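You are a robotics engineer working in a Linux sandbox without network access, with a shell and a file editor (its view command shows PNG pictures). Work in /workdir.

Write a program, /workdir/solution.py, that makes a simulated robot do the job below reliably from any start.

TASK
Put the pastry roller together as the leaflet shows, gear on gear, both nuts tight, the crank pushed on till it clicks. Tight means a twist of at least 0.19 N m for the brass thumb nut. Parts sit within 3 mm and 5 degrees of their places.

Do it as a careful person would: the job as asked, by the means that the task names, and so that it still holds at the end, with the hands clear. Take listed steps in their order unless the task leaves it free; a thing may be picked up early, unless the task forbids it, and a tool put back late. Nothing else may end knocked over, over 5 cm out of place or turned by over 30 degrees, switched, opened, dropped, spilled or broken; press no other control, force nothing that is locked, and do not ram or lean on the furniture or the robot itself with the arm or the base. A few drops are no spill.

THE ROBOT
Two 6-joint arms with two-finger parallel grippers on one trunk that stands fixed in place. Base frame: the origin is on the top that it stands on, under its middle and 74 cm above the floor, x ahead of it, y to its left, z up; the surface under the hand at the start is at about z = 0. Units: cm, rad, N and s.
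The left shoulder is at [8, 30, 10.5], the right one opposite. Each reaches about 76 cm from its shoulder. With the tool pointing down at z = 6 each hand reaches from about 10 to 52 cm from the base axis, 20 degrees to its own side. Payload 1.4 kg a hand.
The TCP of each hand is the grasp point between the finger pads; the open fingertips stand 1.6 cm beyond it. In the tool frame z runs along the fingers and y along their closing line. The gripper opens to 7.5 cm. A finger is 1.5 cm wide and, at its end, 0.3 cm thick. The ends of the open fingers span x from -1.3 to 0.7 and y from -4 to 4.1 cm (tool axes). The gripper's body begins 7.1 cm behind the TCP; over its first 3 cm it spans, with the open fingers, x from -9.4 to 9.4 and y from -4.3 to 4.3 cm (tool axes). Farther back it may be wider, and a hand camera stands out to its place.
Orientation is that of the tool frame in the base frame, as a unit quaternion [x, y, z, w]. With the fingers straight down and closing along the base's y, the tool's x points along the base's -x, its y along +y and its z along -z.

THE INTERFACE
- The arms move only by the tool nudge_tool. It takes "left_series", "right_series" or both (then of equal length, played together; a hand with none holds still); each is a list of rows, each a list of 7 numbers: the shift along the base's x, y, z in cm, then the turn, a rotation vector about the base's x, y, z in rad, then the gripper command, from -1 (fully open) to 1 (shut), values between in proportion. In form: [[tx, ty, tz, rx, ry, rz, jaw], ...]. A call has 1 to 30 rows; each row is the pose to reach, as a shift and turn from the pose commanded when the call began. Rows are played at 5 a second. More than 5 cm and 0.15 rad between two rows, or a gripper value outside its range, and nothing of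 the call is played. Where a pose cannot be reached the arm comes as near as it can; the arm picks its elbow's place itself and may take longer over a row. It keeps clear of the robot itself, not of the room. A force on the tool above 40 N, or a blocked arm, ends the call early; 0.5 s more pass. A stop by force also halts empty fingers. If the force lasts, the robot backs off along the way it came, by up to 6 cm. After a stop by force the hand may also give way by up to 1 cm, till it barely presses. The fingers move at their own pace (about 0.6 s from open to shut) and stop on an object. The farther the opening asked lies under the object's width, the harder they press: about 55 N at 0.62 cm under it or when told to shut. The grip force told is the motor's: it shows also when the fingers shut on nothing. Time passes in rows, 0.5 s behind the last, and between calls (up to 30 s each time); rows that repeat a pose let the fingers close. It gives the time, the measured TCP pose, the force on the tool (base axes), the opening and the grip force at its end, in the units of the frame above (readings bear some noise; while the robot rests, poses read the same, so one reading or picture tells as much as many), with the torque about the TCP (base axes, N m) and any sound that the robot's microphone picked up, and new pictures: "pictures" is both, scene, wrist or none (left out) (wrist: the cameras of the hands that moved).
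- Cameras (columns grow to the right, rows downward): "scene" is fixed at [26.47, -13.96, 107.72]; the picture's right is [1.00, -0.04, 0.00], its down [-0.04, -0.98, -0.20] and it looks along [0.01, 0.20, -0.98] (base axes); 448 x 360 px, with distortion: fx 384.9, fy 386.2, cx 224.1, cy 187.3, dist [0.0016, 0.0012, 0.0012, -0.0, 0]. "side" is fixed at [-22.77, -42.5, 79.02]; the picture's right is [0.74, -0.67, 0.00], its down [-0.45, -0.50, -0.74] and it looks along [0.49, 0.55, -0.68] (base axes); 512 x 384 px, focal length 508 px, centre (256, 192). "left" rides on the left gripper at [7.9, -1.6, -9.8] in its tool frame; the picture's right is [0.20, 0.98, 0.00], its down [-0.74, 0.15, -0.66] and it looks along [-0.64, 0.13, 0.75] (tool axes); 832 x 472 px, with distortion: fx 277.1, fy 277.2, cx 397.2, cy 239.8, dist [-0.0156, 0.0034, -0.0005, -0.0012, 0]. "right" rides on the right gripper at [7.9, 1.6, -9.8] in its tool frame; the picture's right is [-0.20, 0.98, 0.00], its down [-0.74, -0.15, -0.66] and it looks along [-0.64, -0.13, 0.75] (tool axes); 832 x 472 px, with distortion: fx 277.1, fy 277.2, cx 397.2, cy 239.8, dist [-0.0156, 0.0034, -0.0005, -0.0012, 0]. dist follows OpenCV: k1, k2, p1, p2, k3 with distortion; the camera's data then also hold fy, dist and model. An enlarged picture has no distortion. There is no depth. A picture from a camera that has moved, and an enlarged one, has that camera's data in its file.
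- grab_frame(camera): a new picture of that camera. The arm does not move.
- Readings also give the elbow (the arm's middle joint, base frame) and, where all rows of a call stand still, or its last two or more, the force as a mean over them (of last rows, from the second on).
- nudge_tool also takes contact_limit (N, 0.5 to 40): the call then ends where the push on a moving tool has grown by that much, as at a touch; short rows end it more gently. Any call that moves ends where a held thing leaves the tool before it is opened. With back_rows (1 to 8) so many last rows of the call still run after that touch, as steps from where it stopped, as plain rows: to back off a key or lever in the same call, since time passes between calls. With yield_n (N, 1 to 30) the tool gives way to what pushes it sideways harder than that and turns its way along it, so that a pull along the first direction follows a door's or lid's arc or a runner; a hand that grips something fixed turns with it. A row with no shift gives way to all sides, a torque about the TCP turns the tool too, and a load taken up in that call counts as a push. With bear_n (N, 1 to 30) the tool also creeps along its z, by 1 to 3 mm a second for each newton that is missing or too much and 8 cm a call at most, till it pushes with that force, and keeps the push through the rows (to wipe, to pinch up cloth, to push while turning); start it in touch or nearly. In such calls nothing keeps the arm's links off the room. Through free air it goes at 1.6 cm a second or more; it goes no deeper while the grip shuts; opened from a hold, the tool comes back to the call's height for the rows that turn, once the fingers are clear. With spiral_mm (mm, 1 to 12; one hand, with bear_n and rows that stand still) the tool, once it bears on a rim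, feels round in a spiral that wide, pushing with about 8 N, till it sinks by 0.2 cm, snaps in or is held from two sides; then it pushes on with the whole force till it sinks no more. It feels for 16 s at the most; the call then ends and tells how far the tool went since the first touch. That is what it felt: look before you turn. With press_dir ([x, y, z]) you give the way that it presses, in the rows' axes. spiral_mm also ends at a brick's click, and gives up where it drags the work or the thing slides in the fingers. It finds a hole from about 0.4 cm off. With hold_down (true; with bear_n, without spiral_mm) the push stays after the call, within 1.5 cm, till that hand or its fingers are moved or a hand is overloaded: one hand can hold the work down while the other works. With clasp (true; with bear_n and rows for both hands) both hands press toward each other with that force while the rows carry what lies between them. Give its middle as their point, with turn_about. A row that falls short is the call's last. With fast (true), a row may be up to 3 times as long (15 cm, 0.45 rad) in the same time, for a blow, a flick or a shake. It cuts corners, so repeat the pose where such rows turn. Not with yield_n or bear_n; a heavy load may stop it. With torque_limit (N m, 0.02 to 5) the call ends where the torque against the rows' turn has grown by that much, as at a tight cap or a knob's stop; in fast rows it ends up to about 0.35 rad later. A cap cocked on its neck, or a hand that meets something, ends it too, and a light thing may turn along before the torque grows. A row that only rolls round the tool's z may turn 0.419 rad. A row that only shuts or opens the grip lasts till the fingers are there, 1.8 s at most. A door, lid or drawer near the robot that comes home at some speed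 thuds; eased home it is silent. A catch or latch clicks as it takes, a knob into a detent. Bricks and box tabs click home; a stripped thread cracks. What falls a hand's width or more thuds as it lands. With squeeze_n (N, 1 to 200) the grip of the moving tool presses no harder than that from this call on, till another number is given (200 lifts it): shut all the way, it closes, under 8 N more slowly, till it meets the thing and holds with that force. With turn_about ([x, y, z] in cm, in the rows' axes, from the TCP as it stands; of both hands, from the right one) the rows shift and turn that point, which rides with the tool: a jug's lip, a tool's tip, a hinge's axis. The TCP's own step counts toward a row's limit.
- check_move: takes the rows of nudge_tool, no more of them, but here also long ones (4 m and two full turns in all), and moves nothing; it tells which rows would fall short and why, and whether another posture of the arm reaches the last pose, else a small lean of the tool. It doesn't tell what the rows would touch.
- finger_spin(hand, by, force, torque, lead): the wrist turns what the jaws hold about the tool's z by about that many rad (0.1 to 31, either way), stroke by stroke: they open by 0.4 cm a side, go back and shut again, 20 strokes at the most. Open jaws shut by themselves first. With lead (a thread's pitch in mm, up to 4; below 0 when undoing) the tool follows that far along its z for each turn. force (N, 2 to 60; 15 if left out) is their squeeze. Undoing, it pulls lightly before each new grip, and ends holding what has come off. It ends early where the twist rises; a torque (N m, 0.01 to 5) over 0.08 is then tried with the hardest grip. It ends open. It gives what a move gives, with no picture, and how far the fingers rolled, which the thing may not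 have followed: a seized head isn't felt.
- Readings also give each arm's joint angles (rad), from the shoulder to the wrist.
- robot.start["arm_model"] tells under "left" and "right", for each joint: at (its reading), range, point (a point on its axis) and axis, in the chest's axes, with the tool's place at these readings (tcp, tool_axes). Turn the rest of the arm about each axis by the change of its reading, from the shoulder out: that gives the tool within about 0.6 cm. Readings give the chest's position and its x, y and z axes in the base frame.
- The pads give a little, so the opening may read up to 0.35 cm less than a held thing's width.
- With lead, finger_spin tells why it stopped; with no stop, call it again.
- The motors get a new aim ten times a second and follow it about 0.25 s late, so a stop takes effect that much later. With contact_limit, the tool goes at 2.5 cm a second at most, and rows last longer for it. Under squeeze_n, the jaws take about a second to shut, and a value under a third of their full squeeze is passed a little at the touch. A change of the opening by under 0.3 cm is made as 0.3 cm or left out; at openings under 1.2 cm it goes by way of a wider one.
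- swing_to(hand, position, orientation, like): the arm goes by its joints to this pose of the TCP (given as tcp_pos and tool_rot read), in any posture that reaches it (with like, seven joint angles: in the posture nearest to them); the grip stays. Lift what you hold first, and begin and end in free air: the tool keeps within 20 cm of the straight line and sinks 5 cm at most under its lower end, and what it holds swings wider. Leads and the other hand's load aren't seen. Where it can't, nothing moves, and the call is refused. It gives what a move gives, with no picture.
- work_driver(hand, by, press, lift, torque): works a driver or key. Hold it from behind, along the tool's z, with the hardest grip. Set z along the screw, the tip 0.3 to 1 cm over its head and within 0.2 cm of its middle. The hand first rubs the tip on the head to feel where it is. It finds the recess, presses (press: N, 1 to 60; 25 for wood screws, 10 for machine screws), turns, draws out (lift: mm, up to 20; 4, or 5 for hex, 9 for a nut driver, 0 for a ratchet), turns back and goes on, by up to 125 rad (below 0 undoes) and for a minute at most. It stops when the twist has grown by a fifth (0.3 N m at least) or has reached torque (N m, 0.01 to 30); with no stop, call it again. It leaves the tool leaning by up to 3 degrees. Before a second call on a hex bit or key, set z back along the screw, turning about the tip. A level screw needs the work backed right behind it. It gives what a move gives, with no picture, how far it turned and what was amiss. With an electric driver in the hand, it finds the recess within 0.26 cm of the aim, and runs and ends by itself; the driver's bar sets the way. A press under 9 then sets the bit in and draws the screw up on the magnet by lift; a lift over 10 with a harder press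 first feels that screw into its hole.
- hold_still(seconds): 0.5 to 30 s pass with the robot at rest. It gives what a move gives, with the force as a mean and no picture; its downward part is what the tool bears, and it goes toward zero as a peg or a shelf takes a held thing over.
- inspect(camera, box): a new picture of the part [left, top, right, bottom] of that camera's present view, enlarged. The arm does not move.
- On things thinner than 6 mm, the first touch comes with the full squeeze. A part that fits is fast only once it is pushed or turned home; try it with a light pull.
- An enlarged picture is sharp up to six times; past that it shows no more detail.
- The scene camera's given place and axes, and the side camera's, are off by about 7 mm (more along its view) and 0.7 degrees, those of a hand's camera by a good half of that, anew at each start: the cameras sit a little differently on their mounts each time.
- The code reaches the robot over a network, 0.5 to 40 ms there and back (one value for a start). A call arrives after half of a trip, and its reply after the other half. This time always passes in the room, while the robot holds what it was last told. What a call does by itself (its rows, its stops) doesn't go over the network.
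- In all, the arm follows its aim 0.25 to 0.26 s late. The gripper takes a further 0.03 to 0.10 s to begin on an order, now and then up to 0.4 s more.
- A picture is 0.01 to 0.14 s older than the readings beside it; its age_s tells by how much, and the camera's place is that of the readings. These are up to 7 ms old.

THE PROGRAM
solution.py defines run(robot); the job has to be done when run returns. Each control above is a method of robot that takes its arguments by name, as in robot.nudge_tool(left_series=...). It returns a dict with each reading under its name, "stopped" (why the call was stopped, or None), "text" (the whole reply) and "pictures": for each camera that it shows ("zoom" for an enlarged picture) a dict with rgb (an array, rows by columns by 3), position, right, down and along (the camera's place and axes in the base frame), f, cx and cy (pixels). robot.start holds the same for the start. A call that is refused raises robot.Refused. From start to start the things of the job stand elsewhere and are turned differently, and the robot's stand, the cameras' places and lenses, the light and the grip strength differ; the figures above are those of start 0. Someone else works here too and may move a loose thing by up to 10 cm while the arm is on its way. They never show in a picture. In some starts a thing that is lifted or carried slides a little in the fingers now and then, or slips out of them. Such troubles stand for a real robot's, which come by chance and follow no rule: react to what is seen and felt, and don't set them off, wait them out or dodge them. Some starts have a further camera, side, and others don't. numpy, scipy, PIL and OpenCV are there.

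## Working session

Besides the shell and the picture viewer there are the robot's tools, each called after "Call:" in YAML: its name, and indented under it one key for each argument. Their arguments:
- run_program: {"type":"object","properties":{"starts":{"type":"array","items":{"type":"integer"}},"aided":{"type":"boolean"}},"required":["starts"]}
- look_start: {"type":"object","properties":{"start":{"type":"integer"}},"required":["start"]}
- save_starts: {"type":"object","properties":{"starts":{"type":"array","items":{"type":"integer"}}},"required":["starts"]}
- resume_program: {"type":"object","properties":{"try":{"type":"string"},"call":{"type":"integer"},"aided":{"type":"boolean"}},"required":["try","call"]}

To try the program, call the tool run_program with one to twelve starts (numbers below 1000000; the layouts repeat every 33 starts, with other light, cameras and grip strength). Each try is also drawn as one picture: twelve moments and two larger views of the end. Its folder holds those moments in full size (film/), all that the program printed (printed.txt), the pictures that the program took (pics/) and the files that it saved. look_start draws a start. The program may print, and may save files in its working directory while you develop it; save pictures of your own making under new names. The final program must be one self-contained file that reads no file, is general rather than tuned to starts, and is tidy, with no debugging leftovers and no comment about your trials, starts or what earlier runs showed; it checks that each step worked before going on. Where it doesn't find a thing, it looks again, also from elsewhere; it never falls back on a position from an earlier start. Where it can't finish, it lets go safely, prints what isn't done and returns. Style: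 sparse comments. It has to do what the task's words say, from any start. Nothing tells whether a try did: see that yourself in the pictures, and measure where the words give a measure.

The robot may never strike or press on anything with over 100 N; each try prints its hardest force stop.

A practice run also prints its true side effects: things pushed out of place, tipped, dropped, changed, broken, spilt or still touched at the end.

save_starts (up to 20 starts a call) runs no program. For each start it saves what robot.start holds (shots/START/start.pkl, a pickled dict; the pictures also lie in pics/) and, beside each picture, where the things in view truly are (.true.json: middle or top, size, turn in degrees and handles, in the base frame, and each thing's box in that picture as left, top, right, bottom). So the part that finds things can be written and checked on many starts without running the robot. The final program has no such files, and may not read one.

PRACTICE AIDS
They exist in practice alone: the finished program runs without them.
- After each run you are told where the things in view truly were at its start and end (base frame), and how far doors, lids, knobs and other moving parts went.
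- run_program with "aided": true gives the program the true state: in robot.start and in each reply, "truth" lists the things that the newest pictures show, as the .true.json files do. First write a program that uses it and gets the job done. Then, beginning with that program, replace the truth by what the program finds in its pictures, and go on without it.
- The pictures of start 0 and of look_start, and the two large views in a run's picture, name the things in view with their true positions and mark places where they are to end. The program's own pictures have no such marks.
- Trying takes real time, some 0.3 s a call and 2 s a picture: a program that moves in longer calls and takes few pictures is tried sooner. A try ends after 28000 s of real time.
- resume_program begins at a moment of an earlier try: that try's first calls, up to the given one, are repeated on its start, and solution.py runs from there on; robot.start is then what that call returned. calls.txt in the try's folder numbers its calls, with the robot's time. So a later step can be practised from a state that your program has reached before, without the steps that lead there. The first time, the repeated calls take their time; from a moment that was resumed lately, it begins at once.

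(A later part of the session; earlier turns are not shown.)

View /workdir/runs/051_start363/film.png

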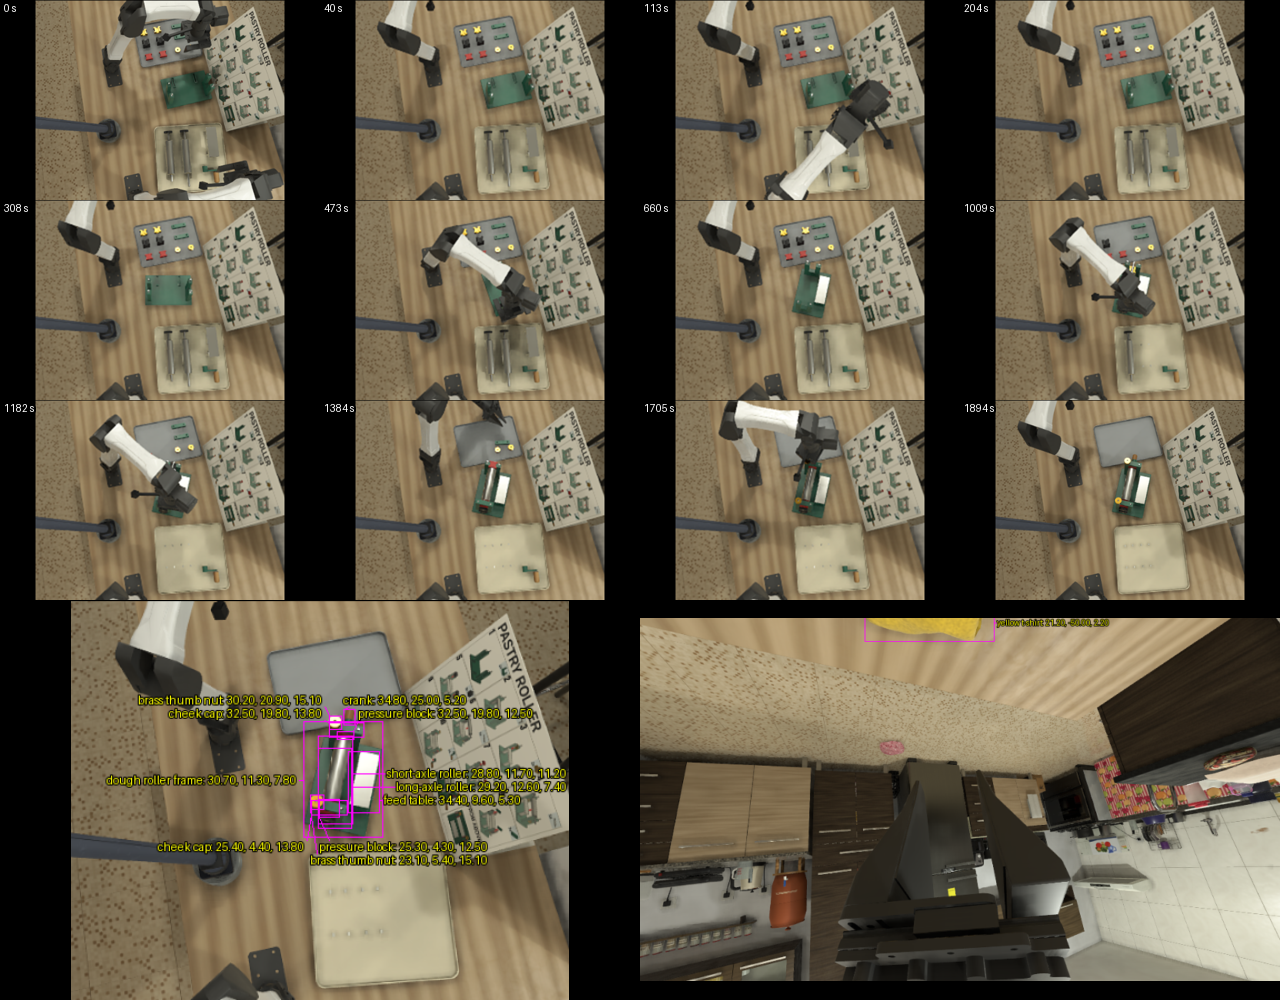

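```bash
cd /workdir && cmp solution.py runs/051_start368/solution.py && echo "same as last run"; python3 -m py_compile solution.py && echo compiles; grep -nE '^(import|from) ' solution.py; echo '--- file/truth/debug use'; grep -nE 'open\(|pickle|truth|imwrite|\.save\(|np\.load|say\(|TODO|DEBUG' solution.py; echo '--- prints'; grep -n 'print(' solution.py; echo '--- comments'; grep -nE '#' solution.py | head -50
```

```text
same as last run
compiles
2:import functools
3:import heapq
4:import itertools
5:import re
7:import cv2
8:import numpy as np
9:from scipy.optimize import least_squares
10:from scipy.sparse.csgraph import dijkstra
11:from scipy.spatial import ConvexHull
12:from scipy.spatial.transform import Rotation
--- file/truth/debug use
--- prints
2191:            print(f'Mishap: {trouble}.')
2222:        print('The pastry roller is put together.')
2224:        print(f'Stopped: {trouble}. Not mounted: {", ".join(seat.kind.name for seat in left)}.')
2233:            print(f'The {arm.side} hand stays where it is: {trouble}.')
--- comments
22:MISHAPS = Failed, ValueError, cv2.error  # the last two come of a picture that nothing can be fitted to
25:# ---------------------------------------------------------------- geometry
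118:# -------------------------------------------------------------- kinematics
128:HOME = pose(rot(np.pi * Y), (33.6, 0, 11.5))  # here the tool's position is read rightly
129:ERROR_MEANS = np.r_[0, 0.005, -0.002, np.zeros(7), -0.017, np.zeros(7)]  # joints, position, stand's tilt, camera
178:# ------------------------------------------------------------------ shapes
341:# The frame's own axes: x toward the crank, y away from the feed table.
419:PEGS = Model(0.5).box((-6, -3), (-2, 2), (-1.8, -0.9)).box((3, 6), (-2, 2), (-1.8, -0.9)).done()  # round a roller
579:# ------------------------------------------------------------------ vision
581:LIKELY = 0.85  # the least score of a thing that is there
895:# -------------------------------------------------------------------- arms
1014:    # Moving
1156:    # Seeing
1203:# ---------------------------------------------------------------- the cell
1230:        self.caution = 1.0  # scales the margins of a grip; less once no good grip was found
1262:    # Calibration: joint offsets, the arms' stands and the cameras' mounts, from the fingers and the frame
1319:    # Survey
1531:# -------------------------------------------------------- moving the frame
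1532:# Lifted a little by one cheek, the frame turns on its far edge or slides lengthwise, like a wheelbarrow.
1654:# ---------------------------------------------------------- choosing grips
1739:# ------------------------------------------------------- taking and laying
1741:# Ways in which a part may lie off in the fingers: sunk, slide, swing, and the share of edges that settles it
1757:            swung = norm(twist(inv(expected) @ T)[3:])  # a flat face fits as well when mirrored far round
1878:# ------------------------------------------------------------ fitting parts
1944:        narrow = self.part.model is FEED_TABLE  # in a wider circle its legs can sink beside their sockets
1991:        if self.part.model is PRESSURE and self.out() > seat.depth - 0.7:  # its flange may lie on the roller's end
2072:# ----------------------------------------------------------- nuts and crank
2075:SEATED_TWIST, TIGHT_TWIST = 0.17, 0.45  # N m as read, with the wrist's own friction
2157:# ------------------------------------------------------------------ the job
```

View /workdir/runs/051_start360/film.png

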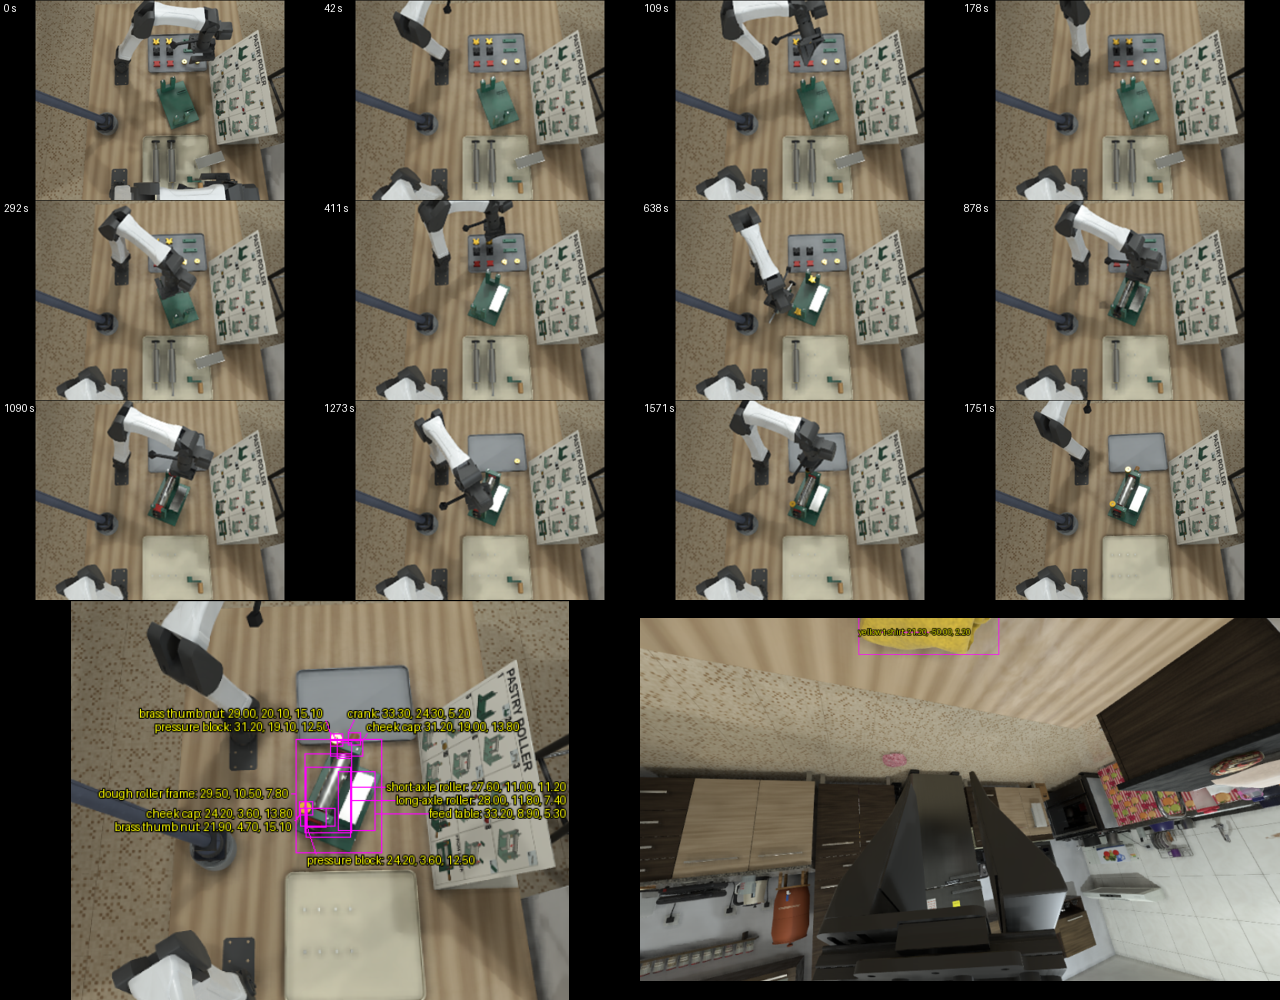

